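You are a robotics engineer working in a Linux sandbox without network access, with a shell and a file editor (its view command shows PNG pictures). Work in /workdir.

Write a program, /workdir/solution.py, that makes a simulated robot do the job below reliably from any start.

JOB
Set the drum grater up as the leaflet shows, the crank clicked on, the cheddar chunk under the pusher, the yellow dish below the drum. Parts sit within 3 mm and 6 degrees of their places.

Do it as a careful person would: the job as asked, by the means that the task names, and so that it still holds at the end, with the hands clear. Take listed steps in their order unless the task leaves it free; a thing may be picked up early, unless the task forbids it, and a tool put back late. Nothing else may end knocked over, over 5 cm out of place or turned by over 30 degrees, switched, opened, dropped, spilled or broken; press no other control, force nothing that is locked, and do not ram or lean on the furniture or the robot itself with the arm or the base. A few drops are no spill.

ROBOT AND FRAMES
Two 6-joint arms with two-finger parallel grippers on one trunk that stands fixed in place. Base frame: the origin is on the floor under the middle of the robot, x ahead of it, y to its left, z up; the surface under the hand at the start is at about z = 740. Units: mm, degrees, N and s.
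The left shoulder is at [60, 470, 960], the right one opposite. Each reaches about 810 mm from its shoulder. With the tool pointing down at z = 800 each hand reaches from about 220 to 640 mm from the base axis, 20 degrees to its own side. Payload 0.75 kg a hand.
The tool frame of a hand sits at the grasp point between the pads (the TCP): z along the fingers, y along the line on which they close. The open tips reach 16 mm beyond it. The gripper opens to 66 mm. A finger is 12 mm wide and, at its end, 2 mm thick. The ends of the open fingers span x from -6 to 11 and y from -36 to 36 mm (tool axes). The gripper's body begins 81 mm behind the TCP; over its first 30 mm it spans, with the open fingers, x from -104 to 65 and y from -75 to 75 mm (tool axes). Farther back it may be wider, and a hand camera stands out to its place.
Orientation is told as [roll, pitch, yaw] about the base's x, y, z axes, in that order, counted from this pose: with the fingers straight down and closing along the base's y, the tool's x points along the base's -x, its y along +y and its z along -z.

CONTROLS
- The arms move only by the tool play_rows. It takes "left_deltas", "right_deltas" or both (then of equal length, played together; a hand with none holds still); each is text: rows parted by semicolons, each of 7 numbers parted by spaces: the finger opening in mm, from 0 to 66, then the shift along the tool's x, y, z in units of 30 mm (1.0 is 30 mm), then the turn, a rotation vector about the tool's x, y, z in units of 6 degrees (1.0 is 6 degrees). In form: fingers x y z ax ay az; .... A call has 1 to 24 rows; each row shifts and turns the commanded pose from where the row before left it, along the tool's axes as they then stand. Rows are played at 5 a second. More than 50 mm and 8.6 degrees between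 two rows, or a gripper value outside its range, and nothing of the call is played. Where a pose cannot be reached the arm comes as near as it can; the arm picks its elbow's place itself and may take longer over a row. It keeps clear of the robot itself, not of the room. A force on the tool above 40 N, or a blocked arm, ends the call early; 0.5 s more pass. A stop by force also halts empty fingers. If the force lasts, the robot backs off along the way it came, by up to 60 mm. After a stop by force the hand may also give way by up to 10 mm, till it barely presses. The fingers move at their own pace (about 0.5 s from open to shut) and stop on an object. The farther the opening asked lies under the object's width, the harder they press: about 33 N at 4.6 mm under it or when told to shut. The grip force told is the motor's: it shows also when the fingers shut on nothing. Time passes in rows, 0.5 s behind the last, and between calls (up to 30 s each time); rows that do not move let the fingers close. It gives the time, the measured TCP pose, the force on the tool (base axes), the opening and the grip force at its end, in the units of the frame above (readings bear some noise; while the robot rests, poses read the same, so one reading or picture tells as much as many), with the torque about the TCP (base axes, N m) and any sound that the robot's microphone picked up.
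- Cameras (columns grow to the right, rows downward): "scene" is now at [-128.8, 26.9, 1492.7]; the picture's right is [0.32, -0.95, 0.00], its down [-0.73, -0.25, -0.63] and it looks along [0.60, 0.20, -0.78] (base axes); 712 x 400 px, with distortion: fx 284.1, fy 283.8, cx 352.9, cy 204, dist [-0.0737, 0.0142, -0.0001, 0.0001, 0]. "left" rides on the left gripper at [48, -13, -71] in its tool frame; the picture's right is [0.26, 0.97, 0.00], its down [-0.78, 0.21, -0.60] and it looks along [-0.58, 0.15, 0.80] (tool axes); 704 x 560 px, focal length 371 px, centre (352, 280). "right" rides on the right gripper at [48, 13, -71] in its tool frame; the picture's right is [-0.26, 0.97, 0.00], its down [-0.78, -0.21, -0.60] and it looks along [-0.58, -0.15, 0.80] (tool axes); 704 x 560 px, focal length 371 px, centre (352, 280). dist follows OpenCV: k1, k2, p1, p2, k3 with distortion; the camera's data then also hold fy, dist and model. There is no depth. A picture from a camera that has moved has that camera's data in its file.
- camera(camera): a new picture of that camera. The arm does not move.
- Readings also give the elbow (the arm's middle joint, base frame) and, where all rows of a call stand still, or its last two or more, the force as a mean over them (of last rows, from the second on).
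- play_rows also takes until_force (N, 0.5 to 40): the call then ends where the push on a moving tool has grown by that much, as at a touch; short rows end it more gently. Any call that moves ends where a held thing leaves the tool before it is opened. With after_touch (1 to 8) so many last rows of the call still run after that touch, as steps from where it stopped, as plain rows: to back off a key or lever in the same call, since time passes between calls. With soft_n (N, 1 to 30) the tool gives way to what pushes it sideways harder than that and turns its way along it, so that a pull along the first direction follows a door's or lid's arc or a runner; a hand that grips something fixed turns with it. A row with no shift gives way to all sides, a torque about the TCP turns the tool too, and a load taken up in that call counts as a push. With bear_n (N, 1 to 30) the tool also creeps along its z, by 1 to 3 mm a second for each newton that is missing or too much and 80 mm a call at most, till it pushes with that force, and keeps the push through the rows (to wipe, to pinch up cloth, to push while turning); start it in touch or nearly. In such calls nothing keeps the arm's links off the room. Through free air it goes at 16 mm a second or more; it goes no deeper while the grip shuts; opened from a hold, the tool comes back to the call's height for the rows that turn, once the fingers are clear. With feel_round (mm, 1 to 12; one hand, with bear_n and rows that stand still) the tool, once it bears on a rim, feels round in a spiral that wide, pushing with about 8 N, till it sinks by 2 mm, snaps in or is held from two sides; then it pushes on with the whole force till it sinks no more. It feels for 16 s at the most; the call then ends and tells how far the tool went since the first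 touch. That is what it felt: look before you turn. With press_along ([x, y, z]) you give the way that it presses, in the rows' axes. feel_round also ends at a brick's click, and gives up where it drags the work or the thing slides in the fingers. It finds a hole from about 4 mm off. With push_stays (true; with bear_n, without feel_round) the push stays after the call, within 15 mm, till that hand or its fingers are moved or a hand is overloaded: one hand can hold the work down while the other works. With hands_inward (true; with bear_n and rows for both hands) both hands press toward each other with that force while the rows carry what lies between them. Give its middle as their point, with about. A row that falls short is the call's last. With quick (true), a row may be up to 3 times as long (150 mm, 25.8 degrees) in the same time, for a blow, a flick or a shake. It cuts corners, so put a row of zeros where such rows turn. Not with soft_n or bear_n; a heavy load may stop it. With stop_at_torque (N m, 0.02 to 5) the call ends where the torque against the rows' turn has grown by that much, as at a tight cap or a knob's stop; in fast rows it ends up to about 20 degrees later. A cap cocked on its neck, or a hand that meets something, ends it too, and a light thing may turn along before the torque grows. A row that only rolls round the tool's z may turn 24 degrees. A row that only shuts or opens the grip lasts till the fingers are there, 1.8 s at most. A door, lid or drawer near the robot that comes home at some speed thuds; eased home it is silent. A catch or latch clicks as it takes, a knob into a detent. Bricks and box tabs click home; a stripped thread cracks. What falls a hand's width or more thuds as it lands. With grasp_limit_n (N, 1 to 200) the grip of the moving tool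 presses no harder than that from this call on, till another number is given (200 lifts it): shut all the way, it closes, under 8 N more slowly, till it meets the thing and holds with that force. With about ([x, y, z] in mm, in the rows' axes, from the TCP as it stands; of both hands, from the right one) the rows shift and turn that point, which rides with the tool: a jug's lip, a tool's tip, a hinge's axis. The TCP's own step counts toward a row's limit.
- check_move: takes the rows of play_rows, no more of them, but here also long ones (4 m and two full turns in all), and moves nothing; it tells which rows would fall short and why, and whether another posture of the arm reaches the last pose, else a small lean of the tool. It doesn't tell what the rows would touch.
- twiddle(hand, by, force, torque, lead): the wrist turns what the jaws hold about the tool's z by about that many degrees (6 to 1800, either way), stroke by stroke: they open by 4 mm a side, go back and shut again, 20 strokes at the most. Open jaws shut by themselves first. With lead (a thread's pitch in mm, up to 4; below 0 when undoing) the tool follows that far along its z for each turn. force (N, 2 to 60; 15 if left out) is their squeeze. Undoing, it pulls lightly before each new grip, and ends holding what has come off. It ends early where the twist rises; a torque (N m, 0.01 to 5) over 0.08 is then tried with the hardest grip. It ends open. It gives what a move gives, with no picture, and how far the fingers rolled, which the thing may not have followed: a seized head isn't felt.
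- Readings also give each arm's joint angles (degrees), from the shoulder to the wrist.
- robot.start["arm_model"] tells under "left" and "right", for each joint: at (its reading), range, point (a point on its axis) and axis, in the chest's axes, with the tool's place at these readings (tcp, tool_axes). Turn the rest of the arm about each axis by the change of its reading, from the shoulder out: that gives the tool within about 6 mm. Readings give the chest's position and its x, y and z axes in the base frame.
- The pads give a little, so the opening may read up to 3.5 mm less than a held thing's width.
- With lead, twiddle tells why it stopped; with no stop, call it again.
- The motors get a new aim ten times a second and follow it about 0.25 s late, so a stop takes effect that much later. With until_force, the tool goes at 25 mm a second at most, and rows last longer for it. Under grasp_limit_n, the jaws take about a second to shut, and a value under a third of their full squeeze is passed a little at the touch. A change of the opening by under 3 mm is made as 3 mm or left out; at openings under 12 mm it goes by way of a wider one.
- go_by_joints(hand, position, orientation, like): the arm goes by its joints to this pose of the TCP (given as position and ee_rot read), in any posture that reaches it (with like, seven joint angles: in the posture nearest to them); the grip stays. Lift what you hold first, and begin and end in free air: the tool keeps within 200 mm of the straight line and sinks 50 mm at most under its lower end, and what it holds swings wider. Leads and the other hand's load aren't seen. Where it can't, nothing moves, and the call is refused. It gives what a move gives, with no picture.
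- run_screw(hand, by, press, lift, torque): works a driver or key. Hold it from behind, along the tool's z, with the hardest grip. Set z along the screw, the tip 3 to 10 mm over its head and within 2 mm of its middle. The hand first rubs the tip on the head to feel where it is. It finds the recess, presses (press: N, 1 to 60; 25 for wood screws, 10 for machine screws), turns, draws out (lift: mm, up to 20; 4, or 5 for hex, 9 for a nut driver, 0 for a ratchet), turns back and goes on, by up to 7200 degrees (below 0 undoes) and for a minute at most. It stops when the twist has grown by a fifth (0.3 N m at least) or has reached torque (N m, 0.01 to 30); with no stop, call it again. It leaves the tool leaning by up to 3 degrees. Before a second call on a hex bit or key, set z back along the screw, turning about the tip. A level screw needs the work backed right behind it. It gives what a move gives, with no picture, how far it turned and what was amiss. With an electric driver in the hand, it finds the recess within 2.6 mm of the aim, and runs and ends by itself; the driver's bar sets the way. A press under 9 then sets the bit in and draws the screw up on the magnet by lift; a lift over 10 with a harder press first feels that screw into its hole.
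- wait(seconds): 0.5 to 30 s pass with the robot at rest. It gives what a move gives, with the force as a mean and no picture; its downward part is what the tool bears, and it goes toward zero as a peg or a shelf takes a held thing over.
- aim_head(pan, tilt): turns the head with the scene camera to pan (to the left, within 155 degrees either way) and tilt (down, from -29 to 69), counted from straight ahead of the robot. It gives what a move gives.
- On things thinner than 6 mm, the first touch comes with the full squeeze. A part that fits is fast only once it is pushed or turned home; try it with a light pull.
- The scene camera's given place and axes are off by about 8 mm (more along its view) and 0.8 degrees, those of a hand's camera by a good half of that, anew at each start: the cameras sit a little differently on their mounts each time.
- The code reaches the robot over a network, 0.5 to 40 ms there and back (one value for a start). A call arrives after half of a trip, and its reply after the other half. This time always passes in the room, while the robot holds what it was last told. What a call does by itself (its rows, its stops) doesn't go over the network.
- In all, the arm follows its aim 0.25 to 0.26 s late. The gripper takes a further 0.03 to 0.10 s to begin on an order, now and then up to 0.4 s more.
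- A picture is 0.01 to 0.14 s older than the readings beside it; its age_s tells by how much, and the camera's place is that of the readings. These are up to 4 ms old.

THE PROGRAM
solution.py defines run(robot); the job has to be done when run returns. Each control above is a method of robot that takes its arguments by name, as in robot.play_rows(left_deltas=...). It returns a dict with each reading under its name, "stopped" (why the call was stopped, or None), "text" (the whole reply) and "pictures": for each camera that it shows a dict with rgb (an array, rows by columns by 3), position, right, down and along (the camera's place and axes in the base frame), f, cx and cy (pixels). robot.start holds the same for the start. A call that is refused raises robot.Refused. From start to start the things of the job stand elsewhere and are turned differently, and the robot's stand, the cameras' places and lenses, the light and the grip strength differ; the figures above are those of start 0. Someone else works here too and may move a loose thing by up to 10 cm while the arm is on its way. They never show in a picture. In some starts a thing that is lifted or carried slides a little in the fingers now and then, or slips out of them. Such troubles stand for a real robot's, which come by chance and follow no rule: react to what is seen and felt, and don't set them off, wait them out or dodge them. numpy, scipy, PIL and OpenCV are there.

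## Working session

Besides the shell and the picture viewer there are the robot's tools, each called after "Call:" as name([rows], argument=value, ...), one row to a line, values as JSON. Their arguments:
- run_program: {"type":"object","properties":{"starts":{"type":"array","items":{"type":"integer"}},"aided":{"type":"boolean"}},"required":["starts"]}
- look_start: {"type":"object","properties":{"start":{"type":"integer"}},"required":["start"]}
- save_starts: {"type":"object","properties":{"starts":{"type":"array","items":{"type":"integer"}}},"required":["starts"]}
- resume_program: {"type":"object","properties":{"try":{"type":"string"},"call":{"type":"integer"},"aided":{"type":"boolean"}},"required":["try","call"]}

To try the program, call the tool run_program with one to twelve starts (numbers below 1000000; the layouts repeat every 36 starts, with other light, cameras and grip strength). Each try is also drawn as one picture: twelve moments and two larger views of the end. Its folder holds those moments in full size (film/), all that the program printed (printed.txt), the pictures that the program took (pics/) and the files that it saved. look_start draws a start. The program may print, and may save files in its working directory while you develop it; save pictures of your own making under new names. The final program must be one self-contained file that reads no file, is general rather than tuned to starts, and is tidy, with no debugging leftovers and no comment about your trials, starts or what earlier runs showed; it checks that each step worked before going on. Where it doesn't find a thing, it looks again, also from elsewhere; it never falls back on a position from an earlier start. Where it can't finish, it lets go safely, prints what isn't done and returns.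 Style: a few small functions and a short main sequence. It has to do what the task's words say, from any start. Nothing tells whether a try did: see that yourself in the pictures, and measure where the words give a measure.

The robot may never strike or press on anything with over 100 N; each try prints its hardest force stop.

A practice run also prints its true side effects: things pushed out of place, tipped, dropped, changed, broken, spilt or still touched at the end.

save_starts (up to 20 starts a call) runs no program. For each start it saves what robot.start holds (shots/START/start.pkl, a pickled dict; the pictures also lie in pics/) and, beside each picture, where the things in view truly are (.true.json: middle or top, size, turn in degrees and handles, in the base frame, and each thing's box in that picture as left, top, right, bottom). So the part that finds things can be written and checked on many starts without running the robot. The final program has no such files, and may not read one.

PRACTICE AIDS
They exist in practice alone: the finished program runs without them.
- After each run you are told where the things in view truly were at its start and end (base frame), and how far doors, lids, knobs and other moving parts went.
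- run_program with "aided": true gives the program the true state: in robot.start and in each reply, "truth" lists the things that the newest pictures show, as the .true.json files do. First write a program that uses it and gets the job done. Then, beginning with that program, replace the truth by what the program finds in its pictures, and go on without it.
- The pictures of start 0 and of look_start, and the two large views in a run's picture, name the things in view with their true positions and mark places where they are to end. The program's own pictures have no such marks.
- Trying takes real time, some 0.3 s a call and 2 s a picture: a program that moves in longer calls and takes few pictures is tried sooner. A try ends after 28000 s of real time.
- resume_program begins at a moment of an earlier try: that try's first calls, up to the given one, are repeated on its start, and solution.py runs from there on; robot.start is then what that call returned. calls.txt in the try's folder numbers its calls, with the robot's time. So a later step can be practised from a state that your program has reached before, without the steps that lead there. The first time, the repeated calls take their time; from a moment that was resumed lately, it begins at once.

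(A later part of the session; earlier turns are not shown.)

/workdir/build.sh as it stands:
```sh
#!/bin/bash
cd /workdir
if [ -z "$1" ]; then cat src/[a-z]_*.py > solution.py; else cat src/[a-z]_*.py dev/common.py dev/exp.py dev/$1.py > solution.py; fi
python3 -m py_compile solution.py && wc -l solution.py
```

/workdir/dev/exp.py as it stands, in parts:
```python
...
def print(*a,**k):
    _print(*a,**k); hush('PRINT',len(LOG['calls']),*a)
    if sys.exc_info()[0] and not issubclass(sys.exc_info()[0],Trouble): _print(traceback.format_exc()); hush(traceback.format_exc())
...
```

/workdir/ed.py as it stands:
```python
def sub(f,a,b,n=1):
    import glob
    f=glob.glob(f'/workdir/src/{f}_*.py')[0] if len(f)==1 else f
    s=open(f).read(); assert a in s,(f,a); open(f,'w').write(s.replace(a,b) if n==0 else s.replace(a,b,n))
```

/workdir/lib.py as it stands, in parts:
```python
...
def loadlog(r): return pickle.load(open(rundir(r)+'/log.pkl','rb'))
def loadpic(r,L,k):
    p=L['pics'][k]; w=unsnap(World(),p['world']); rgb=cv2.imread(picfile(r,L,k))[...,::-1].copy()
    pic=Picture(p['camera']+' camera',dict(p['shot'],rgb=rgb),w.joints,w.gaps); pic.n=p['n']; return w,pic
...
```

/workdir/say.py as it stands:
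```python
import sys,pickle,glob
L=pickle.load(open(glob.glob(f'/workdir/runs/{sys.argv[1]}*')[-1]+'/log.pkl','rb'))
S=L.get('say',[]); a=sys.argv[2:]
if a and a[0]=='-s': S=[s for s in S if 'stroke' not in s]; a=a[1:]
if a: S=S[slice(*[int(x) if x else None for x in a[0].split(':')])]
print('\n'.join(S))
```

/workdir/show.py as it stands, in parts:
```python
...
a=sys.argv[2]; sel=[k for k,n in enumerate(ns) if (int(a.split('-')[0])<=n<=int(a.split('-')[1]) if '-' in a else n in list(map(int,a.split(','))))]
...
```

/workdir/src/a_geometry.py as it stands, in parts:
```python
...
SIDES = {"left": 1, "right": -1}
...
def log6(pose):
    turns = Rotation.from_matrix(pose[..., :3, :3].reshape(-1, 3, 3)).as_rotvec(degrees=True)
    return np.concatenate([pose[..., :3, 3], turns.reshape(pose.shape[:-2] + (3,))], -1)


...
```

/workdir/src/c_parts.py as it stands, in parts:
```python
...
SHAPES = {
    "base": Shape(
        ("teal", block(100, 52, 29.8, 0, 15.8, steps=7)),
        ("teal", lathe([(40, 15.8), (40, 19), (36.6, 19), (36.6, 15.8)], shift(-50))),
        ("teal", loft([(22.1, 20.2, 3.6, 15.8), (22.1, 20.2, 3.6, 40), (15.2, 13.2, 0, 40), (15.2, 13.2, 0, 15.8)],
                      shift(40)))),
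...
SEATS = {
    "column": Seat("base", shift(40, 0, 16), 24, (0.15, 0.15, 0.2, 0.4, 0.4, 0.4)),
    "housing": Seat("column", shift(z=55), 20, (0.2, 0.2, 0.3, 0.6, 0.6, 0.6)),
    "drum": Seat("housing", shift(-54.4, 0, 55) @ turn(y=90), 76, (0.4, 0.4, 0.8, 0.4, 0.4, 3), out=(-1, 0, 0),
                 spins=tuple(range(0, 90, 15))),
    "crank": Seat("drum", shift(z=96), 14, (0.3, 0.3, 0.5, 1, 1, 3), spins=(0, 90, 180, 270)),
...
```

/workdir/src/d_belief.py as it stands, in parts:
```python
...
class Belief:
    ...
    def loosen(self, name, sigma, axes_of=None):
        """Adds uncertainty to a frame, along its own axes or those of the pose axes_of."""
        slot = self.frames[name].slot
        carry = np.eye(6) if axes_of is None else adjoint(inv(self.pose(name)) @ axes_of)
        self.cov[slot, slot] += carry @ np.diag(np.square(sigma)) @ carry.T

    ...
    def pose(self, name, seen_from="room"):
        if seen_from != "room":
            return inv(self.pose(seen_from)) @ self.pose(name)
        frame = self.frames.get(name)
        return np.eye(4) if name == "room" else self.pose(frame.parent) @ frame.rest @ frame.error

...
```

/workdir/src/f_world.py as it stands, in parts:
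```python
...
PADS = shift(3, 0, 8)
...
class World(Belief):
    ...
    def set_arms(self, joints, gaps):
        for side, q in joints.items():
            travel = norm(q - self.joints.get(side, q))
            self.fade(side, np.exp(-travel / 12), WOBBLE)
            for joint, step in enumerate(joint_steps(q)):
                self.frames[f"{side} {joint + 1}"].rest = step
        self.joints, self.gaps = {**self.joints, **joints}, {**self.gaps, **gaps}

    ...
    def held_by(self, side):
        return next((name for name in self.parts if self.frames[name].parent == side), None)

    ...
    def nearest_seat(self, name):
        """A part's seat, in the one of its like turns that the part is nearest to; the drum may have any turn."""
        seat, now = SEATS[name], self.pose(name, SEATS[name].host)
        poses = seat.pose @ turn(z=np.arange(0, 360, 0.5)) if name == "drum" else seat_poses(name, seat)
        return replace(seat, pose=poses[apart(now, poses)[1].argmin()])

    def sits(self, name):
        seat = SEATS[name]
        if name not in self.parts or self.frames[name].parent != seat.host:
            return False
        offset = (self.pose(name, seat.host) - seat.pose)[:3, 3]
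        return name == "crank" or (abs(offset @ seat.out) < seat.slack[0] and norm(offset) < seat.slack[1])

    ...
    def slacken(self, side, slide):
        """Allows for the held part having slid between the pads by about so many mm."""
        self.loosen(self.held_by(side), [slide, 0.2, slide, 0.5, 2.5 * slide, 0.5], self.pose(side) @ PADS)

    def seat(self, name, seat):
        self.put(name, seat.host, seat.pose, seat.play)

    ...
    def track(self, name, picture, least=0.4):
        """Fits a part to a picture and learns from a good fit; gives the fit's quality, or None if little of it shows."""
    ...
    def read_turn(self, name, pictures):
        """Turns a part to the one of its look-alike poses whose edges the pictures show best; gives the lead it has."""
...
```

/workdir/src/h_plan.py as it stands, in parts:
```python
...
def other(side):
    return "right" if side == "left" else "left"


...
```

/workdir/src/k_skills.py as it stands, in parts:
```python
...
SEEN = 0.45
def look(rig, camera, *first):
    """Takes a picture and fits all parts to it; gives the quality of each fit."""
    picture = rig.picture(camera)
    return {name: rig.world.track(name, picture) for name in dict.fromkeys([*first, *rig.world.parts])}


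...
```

Call:
run_program(starts=[154,158,160,161,164,172])

```text
start 154: the program ran to its end; ended at 991 s after 470 calls; force stops 0; side effects: none; picture: runs/033_start154/film.png
truly, at the start (base frame, mm): grater base middle [490.0, 45.0, 760.0], turned 14.0 degrees; grater column middle [333.0, 230.0, 777.0], turned -9.0 degrees; grater housing middle [536.0, 215.0, 790.0], turned -119.0 degrees; shredding drum middle [425.0, 184.0, 795.0], turned 89.0 degrees; cheddar chunk middle [569.0, -195.0, 761.0], turned -116.0 degrees; feed chute middle [307.0, -186.0, 770.0], turned 29.0 degrees; food pusher middle [399.0, -134.0, 773.0], turned -156.0 degrees; yellow dish middle [300.0, 142.0, 761.0], turned -87.0 degrees; grater crank middle [303.0, -47.0, 752.0], turned 61.0 degrees; cinnamon tin middle [435.0, 320.0, 748.0], turned 0.0 degrees; yellow mailer right inner wall middle [391.0, 427.0, 741.0], turned to 0.0 degrees (shut 90.0, open 0.0); yellow mailer right wall top middle [391.0, 459.0, 741.0], turned to 0.0 degrees (shut 90.0, open 0.0); yellow mailer right outer wall middle [391.0, 492.0, 741.0], turned to -0.0 degrees (shut 90.0, open 0.0); yellow mailer right front ear middle [308.0, 501.0, 741.0], turned to -0.0 degrees (shut 90.0, open 0.0); yellow mailer right back ear middle [473.0, 501.0, 741.0], turned to 0.0 degrees (shut 90.0, open 0.0); leaflet middle [744.0, 7.0, 873.0], turned -97.0 degrees
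truly, at the end (base frame, mm): grater base middle [468.0, 19.0, 760.0], turned 81.0 degrees; grater column middle [474.0, 58.0, 793.0], turned -99.0 degrees; grater housing middle [474.0, 58.0, 861.0], turned 82.0 degrees; shredding drum middle [474.0, 59.0, 865.0], turned 172.0 degrees; cheddar chunk middle [473.0, 59.0, 914.0], turned -98.0 degrees; feed chute middle [474.0, 59.0, 930.0], turned 82.0 degrees; food pusher middle [473.0, 60.0, 968.0], turned -98.0 degrees; yellow dish middle [460.0, -30.0, 777.0], turned -65.0 degrees; grater crank middle [484.0, 122.0, 831.0], turned -10.0 degrees; cinnamon tin middle [435.0, 320.0, 748.0], turned 0.0 degrees; yellow mailer right inner wall middle [391.0, 427.0, 741.0], turned to 0.0 degrees (shut 90.0, open 0.0); yellow mailer right wall top middle [391.0, 459.0, 741.0], turned to 0.0 degrees (shut 90.0, open 0.0); yellow mailer right outer wall middle [391.0, 492.0, 741.0], turned to -0.0 degrees (shut 90.0, open 0.0); yellow mailer right back ear middle [473.0, 501.0, 741.0], turned to 0.0 degrees (shut 90.0, open 0.0); yellow mailer right front ear middle [308.0, 501.0, 741.0], turned to -0.0 degrees (shut 90.0, open 0.0); yellow mailer right lid wing middle [556.0, 511.0, 741.0], turned to 0.0 degrees (shut 90.0, open 0.0)
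truly, parts that move: yellow mailer right inner wall turns from 90 (shut) to 0 (open) degrees: 0 at the start, 0 to 0 on the way, 0 at the end; yellow mailer right wall top turns from 90 (shut) to 0 (open) degrees: 0 at the start, 0 to 0 on the way, 0 at the end; yellow mailer right outer wall turns from 90 (shut) to 0 (open) degrees: -0 at the start, -0 to -0 on the way, -0 at the end; yellow mailer right front ear turns from 90 (shut) to 0 (open) degrees: -0 at the start, -0 to -0 on the way, -0 at the end; yellow mailer right back ear turns from 90 (shut) to 0 (open) degrees: 0 at the start, 0 to 0 on the way, 0 at the end; yellow mailer right lid wing turns from 90 (shut) to 0 (open) degrees: 0 at the start, 0 to 0 on the way, 0 at the end; yellow mailer front wall turns from 90 (shut) to 0 (open) degrees: 0 at the start, 0 to 0 on the way, 0 at the end; yellow mailer lid turns from 90 (shut) to 0 (open) degrees: -0 at the start, -0 to -0 on the way, -0 at the end
Looking again: row 22 steps farther than a row can; nothing moved.

start 158: the program ran to its end; ended at 1065 s after 493 calls; force stops 0; side effects: none; picture: runs/033_start158/film.png
truly, at the start (base frame, mm): grater base middle [485.0, -87.0, 760.0], turned -110.0 degrees; grater column middle [294.0, -74.0, 777.0], turned -83.0 degrees; grater housing middle [464.0, 152.0, 790.0], turned -114.0 degrees; shredding drum middle [656.0, 181.0, 795.0], turned -155.0 degrees; cheddar chunk middle [355.0, -51.0, 761.0], turned -56.0 degrees; feed chute middle [344.0, -152.0, 770.0], turned -113.0 degrees; food pusher middle [333.0, -273.0, 773.0], turned 105.0 degrees; yellow dish middle [303.0, 164.0, 761.0], turned -119.0 degrees; grater crank middle [493.0, -255.0, 752.0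], turned 20.0 degrees; cinnamon tin middle [435.0, 270.0, 748.0], turned 0.0 degrees; yellow mailer right inner wall middle [391.0, 377.0, 741.0], turned to 0.0 degrees (shut 90.0, open 0.0); yellow mailer right wall top middle [391.0, 409.0, 741.0], turned to 0.0 degrees (shut 90.0, open 0.0); leaflet middle [692.0, -115.0, 873.0], turned -93.0 degrees; yellow mailer right outer wall middle [391.0, 442.0, 741.0], turned to -0.0 degrees (shut 90.0, open 0.0); yellow mailer right front ear middle [308.0, 451.0, 741.0], turned to -0.0 degrees (shut 90.0, open 0.0); yellow mailer right back ear middle [473.0, 451.0, 741.0], turned to 0.0 degrees (shut 90.0, open 0.0)
truly, at the end (base frame, mm): grater base middle [485.0, -87.0, 760.0], turned -110.0 degrees; grater column middle [472.0, -124.0, 793.0], turned 70.0 degrees; grater housing middle [473.0, -124.0, 861.0], turned -110.0 degrees; shredding drum middle [473.0, -125.0, 865.0], turned 160.0 degrees; cheddar chunk middle [474.0, -123.0, 914.0], turned 70.0 degrees; feed chute middle [473.0, -124.0, 930.0], turned -110.0 degrees; food pusher middle [474.0, -124.0, 968.0], turned -110.0 degrees; yellow dish middle [502.0, -39.0, 777.0], turned 99.0 degrees; grater crank middle [452.0, -185.0, 831.0], turned -17.0 degrees; yellow mailer right inner wall middle [391.0, 377.0, 741.0], turned to 0.0 degrees (shut 90.0, open 0.0); yellow mailer right wall top middle [391.0, 409.0, 741.0], turned to 0.0 degrees (shut 90.0, open 0.0); yellow mailer right outer wall middle [391.0, 442.0, 741.0], turned to -0.0 degrees (shut 90.0, open 0.0); cinnamon tin middle [435.0, 270.0, 748.0], turned 0.0 degrees; yellow mailer right back ear middle [473.0, 451.0, 741.0], turned to 0.0 degrees (shut 90.0, open 0.0); yellow mailer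 right front ear middle [308.0, 451.0, 741.0], turned to -0.0 degrees (shut 90.0, open 0.0); yellow mailer right lid wing middle [556.0, 461.0, 741.0], turned to 0.0 degrees (shut 90.0, open 0.0)
truly, parts that move: yellow mailer right inner wall turns from 90 (shut) to 0 (open) degrees: 0 at the start, 0 to 0 on the way, 0 at the end; yellow mailer right wall top turns from 90 (shut) to 0 (open) degrees: 0 at the start, 0 to 0 on the way, 0 at the end; yellow mailer right outer wall turns from 90 (shut) to 0 (open) degrees: -0 at the start, -0 to -0 on the way, -0 at the end; yellow mailer right front ear turns from 90 (shut) to 0 (open) degrees: -0 at the start, -0 to -0 on the way, -0 at the end; yellow mailer right back ear turns from 90 (shut) to 0 (open) degrees: 0 at the start, 0 to 0 on the way, 0 at the end; yellow mailer right lid wing turns from 90 (shut) to 0 (open) degrees: 0 at the start, 0 to 0 on the way, 0 at the end; yellow mailer front wall turns from 90 (shut) to 0 (open) degrees: 0 at the start, 0 to 0 on the way, 0 at the end; yellow mailer lid turns from 90 (shut) to 0 (open) degrees: -0 at the start, -0 to -0 on the way, -0 at the end
Looking again: the drum is not where it was.

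start 160: the program ran to its end; ended at 1434 s after 630 calls; force stops 0; side effects: none; picture: runs/033_start160/film.png
truly, at the start (base frame, mm): grater base middle [482.0, 38.0, 760.0], turned 102.0 degrees; grater column middle [338.0, 11.0, 777.0], turned 69.0 degrees; grater housing middle [572.0, 304.0, 790.0], turned 74.0 degrees; shredding drum middle [346.0, 109.0, 795.0], turned -147.0 degrees; cheddar chunk middle [631.0, -113.0, 761.0], turned -60.0 degrees; feed chute middle [490.0, -119.0, 770.0], turned -162.0 degrees; food pusher middle [367.0, -134.0, 773.0], turned -116.0 degrees; yellow dish middle [376.0, 331.0, 761.0], turned -26.0 degrees; grater crank middle [583.0, 208.0, 752.0], turned -4.0 degrees; cinnamon tin middle [485.0, 420.0, 748.0], turned 0.0 degrees; yellow mailer right inner wall middle [440.0, 527.0, 741.0], turned to 0.0 degrees (shut 90.0, open 0.0); yellow mailer right wall top middle [440.0, 559.0, 741.0], turned to 0.0 degrees (shut 90.0, open 0.0); yellow mailer right outer wall middle [440.0, 592.0, 741.0], turned to -0.0 degrees (shut 90.0, open 0.0); yellow mailer right front ear middle [358.0, 602.0, 741.0], turned to -0.0 degrees (shut 90.0, open 0.0)
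truly, at the end (base frame, mm): grater base middle [482.0, 38.0, 760.0], turned 102.0 degrees; grater column middle [474.0, 77.0, 793.0], turned 102.0 degrees; grater housing middle [475.0, 77.0, 861.0], turned 102.0 degrees; shredding drum middle [475.0, 76.0, 865.0], turned 12.0 degrees; cheddar chunk middle [476.0, 76.0, 914.0], turned -78.0 degrees; feed chute middle [474.0, 77.0, 930.0], turned 102.0 degrees; food pusher middle [475.0, 76.0, 968.0], turned -78.0 degrees; yellow dish middle [492.0, -10.0, 777.0], turned 13.0 degrees; grater crank middle [461.0, 138.0, 831.0], turned -166.0 degrees; cinnamon tin middle [485.0, 420.0, 748.0], turned 0.0 degrees; yellow mailer right inner wall middle [440.0, 527.0, 741.0], turned to 0.0 degrees (shut 90.0, open 0.0); yellow mailer right wall top middle [440.0, 559.0, 741.0], turned to 0.0 degrees (shut 90.0, open 0.0); yellow mailer right outer wall middle [440.0, 592.0, 741.0], turned to -0.0 degrees (shut 90.0, open 0.0); yellow mailer right front ear middle [358.0, 602.0, 741.0], turned to -0.0 degrees (shut 90.0, open 0.0); yellow mailer right back ear middle [522.0, 602.0, 741.0], turned to 0.0 degrees (shut 90.0, open 0.0)
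truly, parts that move: yellow mailer right inner wall turns from 90 (shut) to 0 (open) degrees: 0 at the start, 0 to 0 on the way, 0 at the end; yellow mailer right wall top turns from 90 (shut) to 0 (open) degrees: 0 at the start, 0 to 0 on the way, 0 at the end; yellow mailer right outer wall turns from 90 (shut) to 0 (open) degrees: -0 at the start, -0 to -0 on the way, -0 at the end; yellow mailer right front ear turns from 90 (shut) to 0 (open) degrees: -0 at the start, -0 to -0 on the way, -0 at the end; yellow mailer right back ear turns from 90 (shut) to 0 (open) degrees: 0 at the start, 0 to 0 on the way, 0 at the end; yellow mailer right lid wing turns from 90 (shut) to 0 (open) degrees: 0 at the start, 0 to 0 on the way, 0 at the end; yellow mailer front wall turns from 90 (shut) to 0 (open) degrees: 0 at the start, 0 to 0 on the way, 0 at the end
Looking again: cannot make out the cheddar.
Looking again: the cheddar is not where it was.

start 161: the program ran to its end; ended at 1209 s after 532 calls; force stops 0; side effects: none; picture: runs/033_start161/film.png
truly, at the start (base frame, mm): grater base middle [520.0, 38.0, 760.0], turned -80.0 degrees; grater column middle [647.0, 80.0, 777.0], turned 131.0 degrees; grater housing middle [592.0, 279.0, 790.0], turned -100.0 degrees; shredding drum middle [414.0, 231.0, 795.0], turned 6.0 degrees; cheddar chunk middle [604.0, 182.0, 761.0], turned 165.0 degrees; feed chute middle [352.0, -158.0, 770.0], turned 70.0 degrees; food pusher middle [548.0, -149.0, 773.0], turned 38.0 degrees; yellow dish middle [368.0, 106.0, 761.0], turned 124.0 degrees; grater crank middle [336.0, -6.0, 752.0], turned -163.0 degrees; cinnamon tin middle [485.0, 420.0, 748.0], turned 0.0 degrees; yellow mailer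 right inner wall middle [441.0, 527.0, 741.0], turned to 0.0 degrees (shut 90.0, open 0.0)
truly, at the end (base frame, mm): grater base middle [520.0, 38.0, 760.0], turned -80.0 degrees; grater column middle [527.0, -2.0, 793.0], turned 100.0 degrees; grater housing middle [527.0, -2.0, 861.0], turned -80.0 degrees; shredding drum middle [527.0, -1.0, 865.0], turned -171.0 degrees; cheddar chunk middle [527.0, -2.0, 914.0], turned 101.0 degrees; feed chute middle [527.0, -2.0, 930.0], turned 100.0 degrees; food pusher middle [527.0, -2.0, 968.0], turned -80.0 degrees; yellow dish middle [513.0, 86.0, 777.0], turned -160.0 degrees; grater crank middle [538.0, -64.0, 831.0], turned 61.0 degrees; cinnamon tin middle [485.0, 420.0, 748.0], turned 0.0 degrees; yellow mailer right inner wall middle [441.0, 527.0, 741.0], turned to 0.0 degrees (shut 90.0, open 0.0); yellow mailer right wall top middle [441.0, 559.0, 741.0], turned to 0.0 degrees (shut 90.0, open 0.0); yellow mailer right outer wall middle [441.0, 592.0, 741.0], turned to -0.0 degrees (shut 90.0, open 0.0); yellow mailer right front ear middle [358.0, 601.0, 741.0], turned to -0.0 degrees (shut 90.0, open 0.0); yellow mailer right back ear middle [523.0, 601.0, 741.0], turned to 0.0 degrees (shut 90.0, open 0.0); yellow mailer right lid wing middle [606.0, 611.0, 741.0], turned to 0.0 degrees (shut 90.0, open 0.0)
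truly, parts that move: yellow mailer right inner wall turns from 90 (shut) to 0 (open) degrees: 0 at the start, 0 to 0 on the way, 0 at the end; yellow mailer right wall top turns from 90 (shut) to 0 (open) degrees: 0 at the start, 0 to 0 on the way, 0 at the end; yellow mailer right outer wall turns from 90 (shut) to 0 (open) degrees: -0 at the start, -0 to -0 on the way, -0 at the end; yellow mailer right front ear turns from 90 (shut) to 0 (open) degrees: -0 at the start, -0 to -0 on the way, -0 at the end; yellow mailer right back ear turns from 90 (shut) to 0 (open) degrees: 0 at the start, 0 to 0 on the way, 0 at the end; yellow mailer right lid wing turns from 90 (shut) to 0 (open) degrees: 0 at the start, 0 to 0 on the way, 0 at the end
Looking again: the cheddar is not where it was.
Looking again: cannot make out the cheddar.
Looking again: row 4 steps farther than a row can; nothing moved.

start 164: the program ran to its end; ended at 979 s after 475 calls; force stops 0; side effects: none; picture: runs/033_start164/film.png
truly, at the start (base frame, mm): grater base middle [461.0, 9.0, 760.0], turned -2.0 degrees; grater column middle [575.0, 287.0, 777.0], turned -109.0 degrees; grater housing middle [567.0, 182.0, 790.0], turned -102.0 degrees; shredding drum middle [392.0, 193.0, 795.0], turned 171.0 degrees; cheddar chunk middle [302.0, 238.0, 761.0], turned 139.0 degrees; feed chute middle [302.0, -132.0, 770.0], turned -56.0 degrees; food pusher middle [420.0, -170.0, 773.0], turned -100.0 degrees; yellow dish middle [280.0, 52.0, 761.0], turned 31.0 degrees; grater crank middle [538.0, -161.0, 752.0], turned -86.0 degrees; cinnamon tin middle [435.0, 370.0, 748.0], turned 0.0 degrees; yellow mailer right inner wall middle [391.0, 477.0, 741.0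], turned to 0.0 degrees (shut 90.0, open 0.0)
truly, at the end (base frame, mm): grater base middle [446.0, 10.0, 760.0], turned 75.0 degrees; grater column middle [457.0, 49.0, 793.0], turned -105.0 degrees; grater housing middle [457.0, 49.0, 861.0], turned 74.0 degrees; shredding drum middle [457.0, 50.0, 865.0], turned -12.0 degrees; cheddar chunk middle [457.0, 50.0, 914.0], turned -107.0 degrees; feed chute middle [457.0, 50.0, 930.0], turned -107.0 degrees; food pusher middle [456.0, 51.0, 968.0], turned -107.0 degrees; yellow dish middle [432.0, -38.0, 777.0], turned 22.0 degrees; grater crank middle [475.0, 111.0, 831.0], turned -36.0 degrees; cinnamon tin middle [435.0, 370.0, 748.0], turned 0.0 degrees; yellow mailer right inner wall middle [391.0, 477.0, 741.0], turned to 0.0 degrees (shut 90.0, open 0.0); yellow mailer right wall top middle [391.0, 509.0, 741.0], turned to 0.0 degrees (shut 90.0, open 0.0); yellow mailer right outer wall middle [391.0, 542.0, 741.0], turned to -0.0 degrees (shut 90.0, open 0.0); yellow mailer right back ear middle [473.0, 551.0, 741.0], turned to 0.0 degrees (shut 90.0, open 0.0); yellow mailer right front ear middle [308.0, 551.0, 741.0], turned to -0.0 degrees (shut 90.0, open 0.0); yellow mailer right lid wing middle [556.0, 561.0, 741.0], turned to 0.0 degrees (shut 90.0, open 0.0)
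truly, parts that move: yellow mailer right inner wall turns from 90 (shut) to 0 (open) degrees: 0 at the start, 0 to 0 on the way, 0 at the end; yellow mailer right wall top turns from 90 (shut) to 0 (open) degrees: 0 at the start, 0 to 0 on the way, 0 at the end; yellow mailer right outer wall turns from 90 (shut) to 0 (open) degrees: -0 at the start, -0 to -0 on the way, -0 at the end; yellow mailer right back ear turns from 90 (shut) to 0 (open) degrees: 0 at the start, 0 to 0 on the way, 0 at the end; yellow mailer right front ear turns from 90 (shut) to 0 (open) degrees: -0 at the start, -0 to -0 on the way, -0 at the end; yellow mailer right lid wing turns from 90 (shut) to 0 (open) degrees: 0 at the start, 0 to 0 on the way, 0 at the end; yellow mailer front wall turns from 90 (shut) to 0 (open) degrees: 0 at the start, 0 to 0 on the way, 0 at the end

start 172: the program ran to its end; ended at 1299 s after 617 calls; force stops 0; side effects: none; picture: runs/033_start172/film.png
truly, at the start (base frame, mm): grater base middle [583.0, 140.0, 760.0], turned 25.0 degrees; grater column middle [442.0, 414.0, 777.0], turned 146.0 degrees; grater housing middle [423.0, 312.0, 790.0], turned -76.0 degrees; shredding drum middle [536.0, 340.0, 795.0], turned -174.0 degrees; cheddar chunk middle [466.0, -108.0, 761.0], turned 40.0 degrees; feed chute middle [486.0, -19.0, 770.0], turned -40.0 degrees; food pusher middle [395.0, -21.0, 773.0], turned 52.0 degrees; yellow dish middle [376.0, 180.0, 761.0], turned -111.0 degrees; grater crank middle [577.0, -18.0, 752.0], turned 115.0 degrees; cinnamon tin middle [535.0, 470.0, 748.0], turned 0.0 degrees; yellow mailer right inner wall middle [491.0, 577.0, 741.0], turned to 0.0 degrees (shut 90.0, open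 0.0); yellow mailer right wall top middle [491.0, 609.0, 741.0], turned to 0.0 degrees (shut 90.0, open 0.0); yellow mailer right outer wall middle [491.0, 642.0, 741.0], turned to -0.0 degrees (shut 90.0, open 0.0)
truly, at the end (base frame, mm): grater base middle [529.0, 92.0, 760.0], turned -83.0 degrees; grater column middle [534.0, 52.0, 793.0], turned -83.0 degrees; grater housing middle [534.0, 52.0, 861.0], turned -83.0 degrees; shredding drum middle [534.0, 51.0, 865.0], turned -173.0 degrees; cheddar chunk middle [533.0, 52.0, 914.0], turned -83.0 degrees; feed chute middle [534.0, 51.0, 930.0], turned 97.0 degrees; food pusher middle [533.0, 52.0, 968.0], turned 97.0 degrees; yellow dish middle [524.0, 141.0, 778.0], turned -17.0 degrees; grater crank middle [542.0, -12.0, 831.0], turned 19.0 degrees; cinnamon tin middle [535.0, 470.0, 748.0], turned 0.0 degrees; yellow mailer right inner wall middle [491.0, 577.0, 741.0], turned to 0.0 degrees (shut 90.0, open 0.0); yellow mailer right wall top middle [491.0, 609.0, 741.0], turned to 0.0 degrees (shut 90.0, open 0.0); yellow mailer right front ear middle [408.0, 651.0, 741.0], turned to -0.0 degrees (shut 90.0, open 0.0); yellow mailer right outer wall middle [491.0, 642.0, 741.0], turned to -0.0 degrees (shut 90.0, open 0.0)
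truly, parts that move: yellow mailer right inner wall turns from 90 (shut) to 0 (open) degrees: 0 at the start, 0 to 0 on the way, 0 at the end; yellow mailer right wall top turns from 90 (shut) to 0 (open) degrees: 0 at the start, 0 to 0 on the way, 0 at the end; yellow mailer right outer wall turns from 90 (shut) to 0 (open) degrees: -0 at the start, -0 to -0 on the way, -0 at the end; yellow mailer right front ear turns from 90 (shut) to 0 (open) degrees: -0 at the start, -0 to -0 on the way, -0 at the end; yellow mailer right back ear turns from 90 (shut) to 0 (open) degrees: 0 at the start, 0 to 0 on the way, 0 at the end; yellow mailer right lid wing turns from 90 (shut) to 0 (open) degrees: 0 at the start, 0 to 0 on the way, 0 at the end; yellow mailer front wall turns from 90 (shut) to 0 (open) degrees: 0 at the start, 0 to 0 on the way, 0 at the end
Looking again: cannot make out the cheddar.
```

```bash
cd /workdir; for s in 154 161; do python3 say.py 033_start$s -s | grep -v ^parts | cut -c1-150 | grep -B3 "steps farther"; done; grep -i -m2 "refus\|farther" runs/033_start154/calls.txt runs/033_start161/calls.txt | cut -c1-300; sed -n 36,40p runs/033_start154/calls.txt | cut -c1-200; for s in 160 161 172; do echo == $s; python3 say.py 033_start$s -s | grep -v ^parts | cut -c1-150 | grep -B4 "again.*cheddar"; done; python3 say.py 033_start158 -s | grep -v ^parts | cut -c1-150 | grep -B4 "again"
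```

```text
 [318] seated cheddar -0.2 -0.1 -1.3 -7.9 2.2 0.2
[318 t=651] == cheddar
plan chute left 0 tilt 44 45 w 48.9 sk 0 at 0.0 0.7 50.9 to [479.  55. 900.]
PRINT 322 Looking again: row 22 steps farther than a row can; nothing moved.
plan cheddar right 0 tilt 56 60 w 38 sk 0 at -0.0 -7.6 33.9 to [527.   7. 894.]
 [342] hold cheddar False 37.8 q0.95 3.1 -0.2 -1.3 0.2 7.2 0.0
plan cheddar right 0 tilt 57 53 w 38 sk 0 at 0.2 -8.2 31.7 to [527.   7. 894.]
PRINT 342 Looking again: row 4 steps farther than a row can; nothing moved.
36 119.0 s play_rows
37 120.4 s play_rows
38 121.7 s play_rows
39 123.0 s play_rows
40 124.3 s play_rows
== 160
 [340] hold cheddar True 29.7 q0.90 -0.4 -0.2 -0.5 -0.5 -1.0 -0.2
[340 t=751] == fetched cheddar
 [345] lined 0.6 2.2 25.5 0.3 -0.6 -0.1 sd 0.3 0.4 0.2 0.4 0.3 0.4
 [353] hold cheddar True 29.7 q0.83 -0.4 -0.2 -0.5 -0.5 -1.1 -0.5
PRINT 363 Looking again: cannot make out the cheddar.
  turn crank lead 2478
[390 t=871] == survey
plan cheddar right 0 tilt 68 75 w 38 sk 0 at 0.0 7.5 31.9 to [476.  74. 894.]
PRINT 393 Looking again: the cheddar is not where it was.
== 161
  turn crank lead 1210
hangs 0.5
[225 t=479] == crank
plan cheddar left 1 tilt 60 59 w 30 sk 0 at 4.6 -0.0 39.1 to [527.   6. 894.]
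PRINT 229 Looking again: the cheddar is not where it was.
--
 [285] hold cheddar True 29.6 q0.93 -1.3 -0.4 -1.0 -0.4 -5.2 -0.6
[285 t=638] == fetched cheddar
 [289] lined 1.7 0.8 24.7 0.3 -0.7 -0.0 sd 0.3 0.3 0.2 0.3 0.5 0.5
 [297] hold cheddar True 29.6 q0.92 -0.7 -0.4 -1.1 -0.5 -5.8 -0.6
PRINT 307 Looking again: cannot make out the cheddar.
== 172
 [429] hold cheddar True 29.8 q0.94 1.7 -0.2 0.9 -0.4 0.0 -0.2
[429 t=870] == fetched cheddar
 [433] lined -0.2 -1.3 30.1 0.1 0.0 0.7 sd 0.3 0.4 0.2 0.4 0.3 0.4
 [442] hold cheddar True 29.8 q0.85 1.3 -0.2 0.3 -0.6 2.5 -0.7
PRINT 453 Looking again: cannot make out the cheddar.
 [107] hold drum True 54.8 q0.87 -0.1 -0.0 -0.8 -0.2 -0.1 -0.2
 [109] hold drum True 54.8 q0.79 -0.1 -0.0 -0.8 -0.1 -0.1 -0.3
[114 t=263] == down
plan drum left 221 tilt 30 60 w 55.6 sk 0 at -5.3 -3.0 54.6 to [376.  71. 768.]
PRINT 118 Looking again: the drum is not where it was.
```

```bash
cd /workdir && python3 show.py 033_start160 353,356,357,359,361,363,393 cheddar 330 7 && cp v/a.png v/a1.png && python3 show.py 033_start161 297,300,301,303,305,307,229 cheddar 330 7 && cp v/a.png v/a2.png && python3 show.py 033_start172 442-453 cheddar 330 7 && python3 -c "
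import cv2,numpy as np
ims=[cv2.imread(f) for f in ('v/a1.png','v/a2.png','v/a.png')]
w=max(i.shape[1] for i in ims); ims=[np.pad(i,((0,0),(0,w-i.shape[1]),(0,0))) for i in ims]
im=np.vstack(ims); cv2.imwrite('v/b.png',cv2.resize(im,None,fx=0.85,fy=0.85,interpolation=cv2.INTER_AREA))"; for s in 160 161 172; do python3 say.py 033_start$s | grep -B12 "out the cheddar" | grep stroke | cut -c1-100; done
```

```text
  [350] stroke 16.6 F0: 0.0 -0.2 13.3 0.3 0.1 0.1 | 3.0 -2.3 -0.2
  [351] stroke 8.3 F0: 0.2 -0.9 4.1 0.4 -0.1 0.3 | 0.7 -1.2 -1.6
  [352] stroke -0.9 F0: -0.8 -1.0 -1.0 0.2 0.4 0.5 | 0.0 0.5 0.5
  [294] stroke 15.7 F0: 1.1 0.5 11.3 0.3 -0.6 0.1 | 3.3 -2.3 -2.6
  [295] stroke 6.3 F0: 1.3 0.7 3.0 0.1 -0.5 -0.1 | -0.4 0.2 -1.9
  [296] stroke -1.0 F0: -0.9 -0.0 -0.2 0.1 0.2 0.2 | 11.0 -7.9 0.2
  [438] stroke 17.1 F0: -0.4 -2.3 15.7 -0.4 0.1 -0.2 | -1.6 0.1 -1.3
  [439] stroke 10.7 F0: 0.2 -0.9 8.6 -0.0 -0.0 -0.1 | 8.4 -4.0 -0.8
  [440] stroke 3.6 F0: -1.1 -3.0 2.0 -0.3 0.1 -0.1 | -6.6 3.8 -3.0
  [441] stroke -1.0 F0: 0.2 -1.4 -0.2 -0.1 -0.1 -0.1 | 0.5 0.3 -1.3
```

View /workdir/v/b.png

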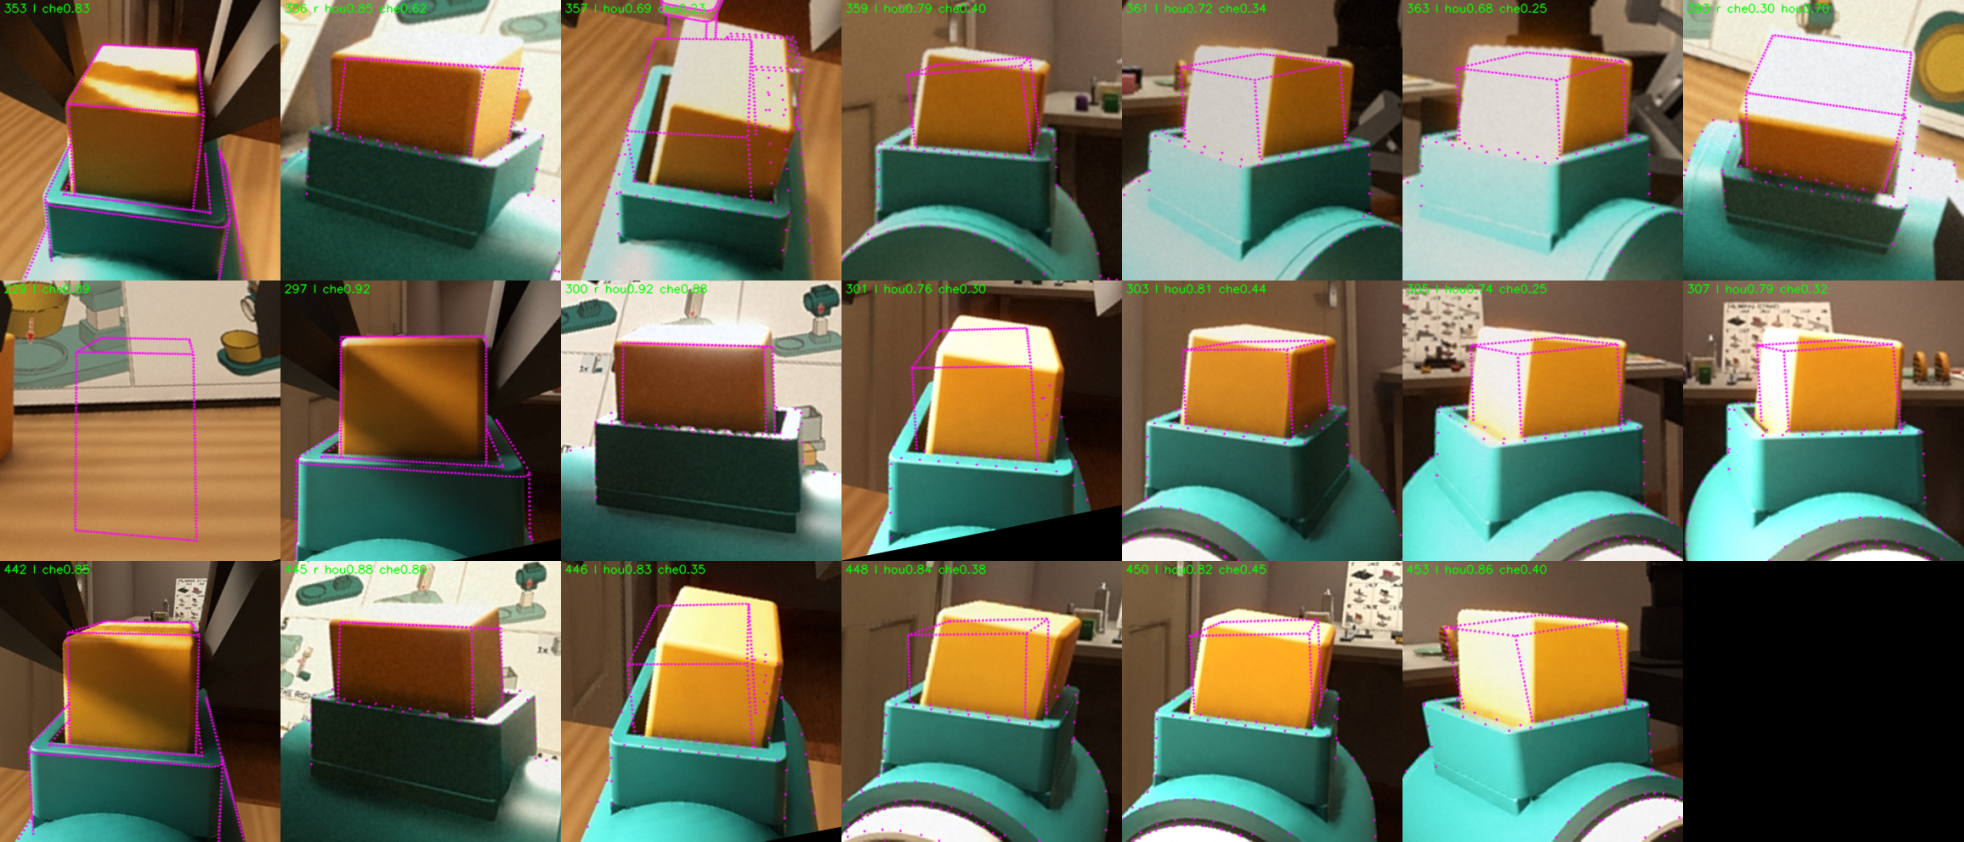

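```bash
cd /workdir && cat > q.py <<'EOF'
from lib import *
S=[]
for r in sorted(glob.glob('/workdir/runs/033*')):
    L=loadlog(r)
    for n,name,kw,x in L['calls']:
        for k,v in kw.items():
            if 'deltas' in k:
                a=np.array([t.split() for t in v.split(';')],float); S.append(np.c_[norm(a[:,1:4],axis=1)*30,norm(a[:,4:],axis=1)*6])
S=np.concatenate(S); print(len(S),np.sort(S[:,0])[-12:].round(1),np.sort(S[:,1])[-8:].round(1), np.sort(np.hypot(S[:,0]/50,S[:,1]/8.6))[-5:].round(2))
for r in sorted(glob.glob('/workdir/runs/03[13]*')):
    L=loadlog(r); out=[]
    for m in L['marks']:
        if m['label'] in SEATS and m['label']!='crank':
            ks=[k for k,p in enumerate(L['pics']) if m['n']-1<=p['n']<=m['n']]
            out.append(m['label'][:3]+':'+'/'.join(f'{q:.2f}' if q is not None else '-' for k,n,q,_ in L['tracks'] if k in ks and n==m['label']))
    print(r[-3:],*out)
EOF
python3 q.py
```

```text
26141 [40.4 40.7 41.6 42.1 43.4 44.  44.1 44.2 44.7 45.  45.8 45.8] [6.4 6.4 6.5 6.5 6.5 6.6 7.  7.8] [1.09 1.1  1.13 1.14 1.14]
149 col:0.89/0.71 hou:0.90/0.97 dru:0.90/0.67 che:0.88/0.92 chu:0.86/0.82 pus:0.87/0.97 dis:0.92/0.91
150 col:0.88/0.82 hou:0.97/0.95 dru:0.78/0.61 dru:0.96/0.55 dru:0.77/0.54 che:0.83 chu:0.81/0.94 pus:0.93/0.92 dis:0.87/0.90
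151 col:0.83/0.62 hou:0.93/0.93 dru:0.97/0.68 che:0.90/0.33 chu:0.89/0.89 pus:0.89/0.28 dis:0.94/0.83
152 col:0.78/0.81 hou:0.88/0.95 dru:0.79/0.60 che:0.95/0.67 chu:0.85/0.96 pus:0.72/0.93 dis:0.66/0.82
155 col:0.79/0.86 hou:0.87/0.99 dru:1.00/0.88 che:0.82/0.58 chu:0.75/0.79 pus:0.88/0.90 dis:0.87/0.96
157 col:0.80/0.75 hou:0.95/0.96 dru:0.92/0.61 che:0.90/0.70 chu:0.86/0.86 pus:0.88/0.95 dis:0.94/0.90
154 col:0.84/0.71 hou:0.93/0.98 dru:0.90/0.87 che:0.86/0.48 chu:0.87/0.91 pus:0.86/0.92 dis:0.96/0.87
158 col:0.82/0.80 hou:0.97/0.95 dru:0.98/0.69 che:0.96/0.81 chu:0.94/0.91 pus:0.96/0.97 dis:0.93/0.91
160 col:0.81/0.58 hou:0.86/0.90 dru:0.89/0.63 che:0.87/0.71 chu:0.83/0.65 pus:0.71/0.89 dis:0.90/0.92
161 col:0.79/0.63 hou:0.89/0.93 dru:0.77/0.74 che:0.82/0.61 chu:0.83/0.83 pus:0.80/0.73 dis:0.96/0.89
164 col:0.89/0.81 hou:0.92/0.95 dru:0.89/0.62 che:0.87/0.62 chu:0.88/0.70 pus:0.75/0.80 dis:0.93/0.83
172 col:0.94/0.68 hou:0.95/0.99 dru:0.82/0.71 chu:0.96/0.88 pus:0.90/0.84 dis:0.65/0.92
```

```bash
cd /workdir && cat > /tmp/e5.py <<'EOF'
from ed import sub
sub('h', 'travel / 30,', 'travel / 25,')
sub('f', '''    def slacken(self, side, slide):
        """Allows for the held part having slid between the pads by about so many mm."""
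        self.loosen(self.held_by(side), [slide, 0.2, slide, 0.5, 2.5 * slide, 0.5], self.pose(side) @ PADS)
''', '''    def doubt(self, name, slide=4):
        """Allows for a part being about so many mm from where it was thought to be between the pads or in its seat."""
        parent = self.frames[name].parent
        if parent in SIDES:
            self.loosen(name, [slide, 0.2, slide, 0.5, 2.5 * slide, 0.5], self.pose(parent) @ PADS)
        elif parent in SHAPES:
            self.loosen(name, np.hypot(SEATS[name].play, [0, 0, slide, 0, 0, 0]))
''')
sub('k', 'trial.slacken(side, slide)', 'trial.doubt(name, slide)')
sub('k', '''        if rig.world.held_by(other(side)) in missing:
            rig.world.slacken(other(side), 6)
''', '''        for name in missing.intersection(rig.world.undone):
            rig.world.doubt(name, 6)
''')
sub('k', '''    fits = [look(rig, camera, host, name)[name] or 0 for camera in (other(side), side)]
    if max(fits) < SEEN + 0.1 or not world.sits(name):
        world.loosen(name, [0, 0, 2, 0, 0, 0])
''', '''    fits = [look(rig, camera, host, name)[name] or 0 for camera in (other(side), side)]
    if min(fits) < SEEN or not world.sits(name):
        world.doubt(name)
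''')
sub('g', '''            trial.read_turn(name, [view.picture for view in self.views])
''', '''            trial.read_turn(name, [view.picture for view in self.views])
        elif not trial.sits(name):
            trial.doubt(name)
''')
EOF
PYTHONPATH=. python3 /tmp/e5.py && cat > q.py <<'EOF'
from lib import *
for r,a,b in (('033_start160',356,363),('033_start161',300,307),('033_start172',445,453)):
    L=loadlog(r); ks=[k for k,p in enumerate(L['pics']) if a<=p['n']<=b]
    for rep in range(3):
        w,_=loadpic(r,L,ks[0]); out=[]
        for i,k in enumerate(ks[:4]):
            _,pic=loadpic(r,L,k); w.set_arms(pic.joints,pic.gaps)
            if i==2 or (i>2 and not w.sits('cheddar') and q<SEEN): w.doubt('cheddar')
            w.track('housing',pic); q=w.track('cheddar',pic); out.append(f"{q:.2f} {log6(inv(w.nearest_seat('cheddar').pose)@w.pose('cheddar','housing')).round(0)[:5]}")
        print(r,*out)
EOF
./build.sh main; python3 q.py
```

```text
2346 solution.py
033_start160 0.66 [ 1.  1. -6.  7.  1.] 0.20 [ 1.  1. -6.  7.  1.] 0.90 [ 1. -1. -1. -8.  2.] 0.78 [-0. -1. -1. -8.  2.]
033_start160 0.66 [ 1.  1. -6.  7.  1.] 0.21 [ 1.  1. -6.  7.  1.] 0.99 [ 1. -1. -3. -8. -4.] 0.57 [ 3. -1. -3. -8. -4.]
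033_start160 0.65 [ 1.  1. -6.  7.  1.] 0.24 [ 1.  1. -6.  7.  1.] 0.89 [ 0. -0. -1. -8.  2.] 0.78 [-0. -1. -1. -8.  3.]
033_start161 0.88 [-1. -0. -5. -4. -0.] 0.31 [-1. -0. -5. -4.  0.] 0.91 [-0.  0. -2.  6. -3.] 0.55 [ 0.  0. -2.  7. -3.]
033_start161 0.88 [-1. -0. -5. -4. -0.] 0.31 [-1. -0. -5. -4.  0.] 0.91 [-0.  0. -2.  6. -3.] 0.55 [ 0.  0. -2.  6. -3.]
033_start161 0.88 [-1. -0. -5. -4. -0.] 0.31 [-1. -0. -5. -4.  0.] 0.91 [-0.  0. -2.  6. -3.] 0.55 [ 0.  0. -2.  6. -3.]
033_start172 0.80 [-1. -1. -5. -5. -1.] 0.35 [-1. -1. -5. -5. -0.] 0.91 [-0. -0. -2.  7. -3.] 0.92 [ 0. -0. -2.  7. -3.]
033_start172 0.80 [-1. -1. -5. -5. -1.] 0.35 [-1. -1. -5. -5. -0.] 0.91 [-0. -0. -2.  7. -3.] 0.91 [ 0. -0. -2.  7. -3.]
033_start172 0.81 [-1. -1. -5. -5. -1.] 0.35 [-1. -1. -5. -5. -0.] 0.91 [-0. -0. -2.  7. -3.] 0.92 [ 0. -0. -2.  7. -3.]
```

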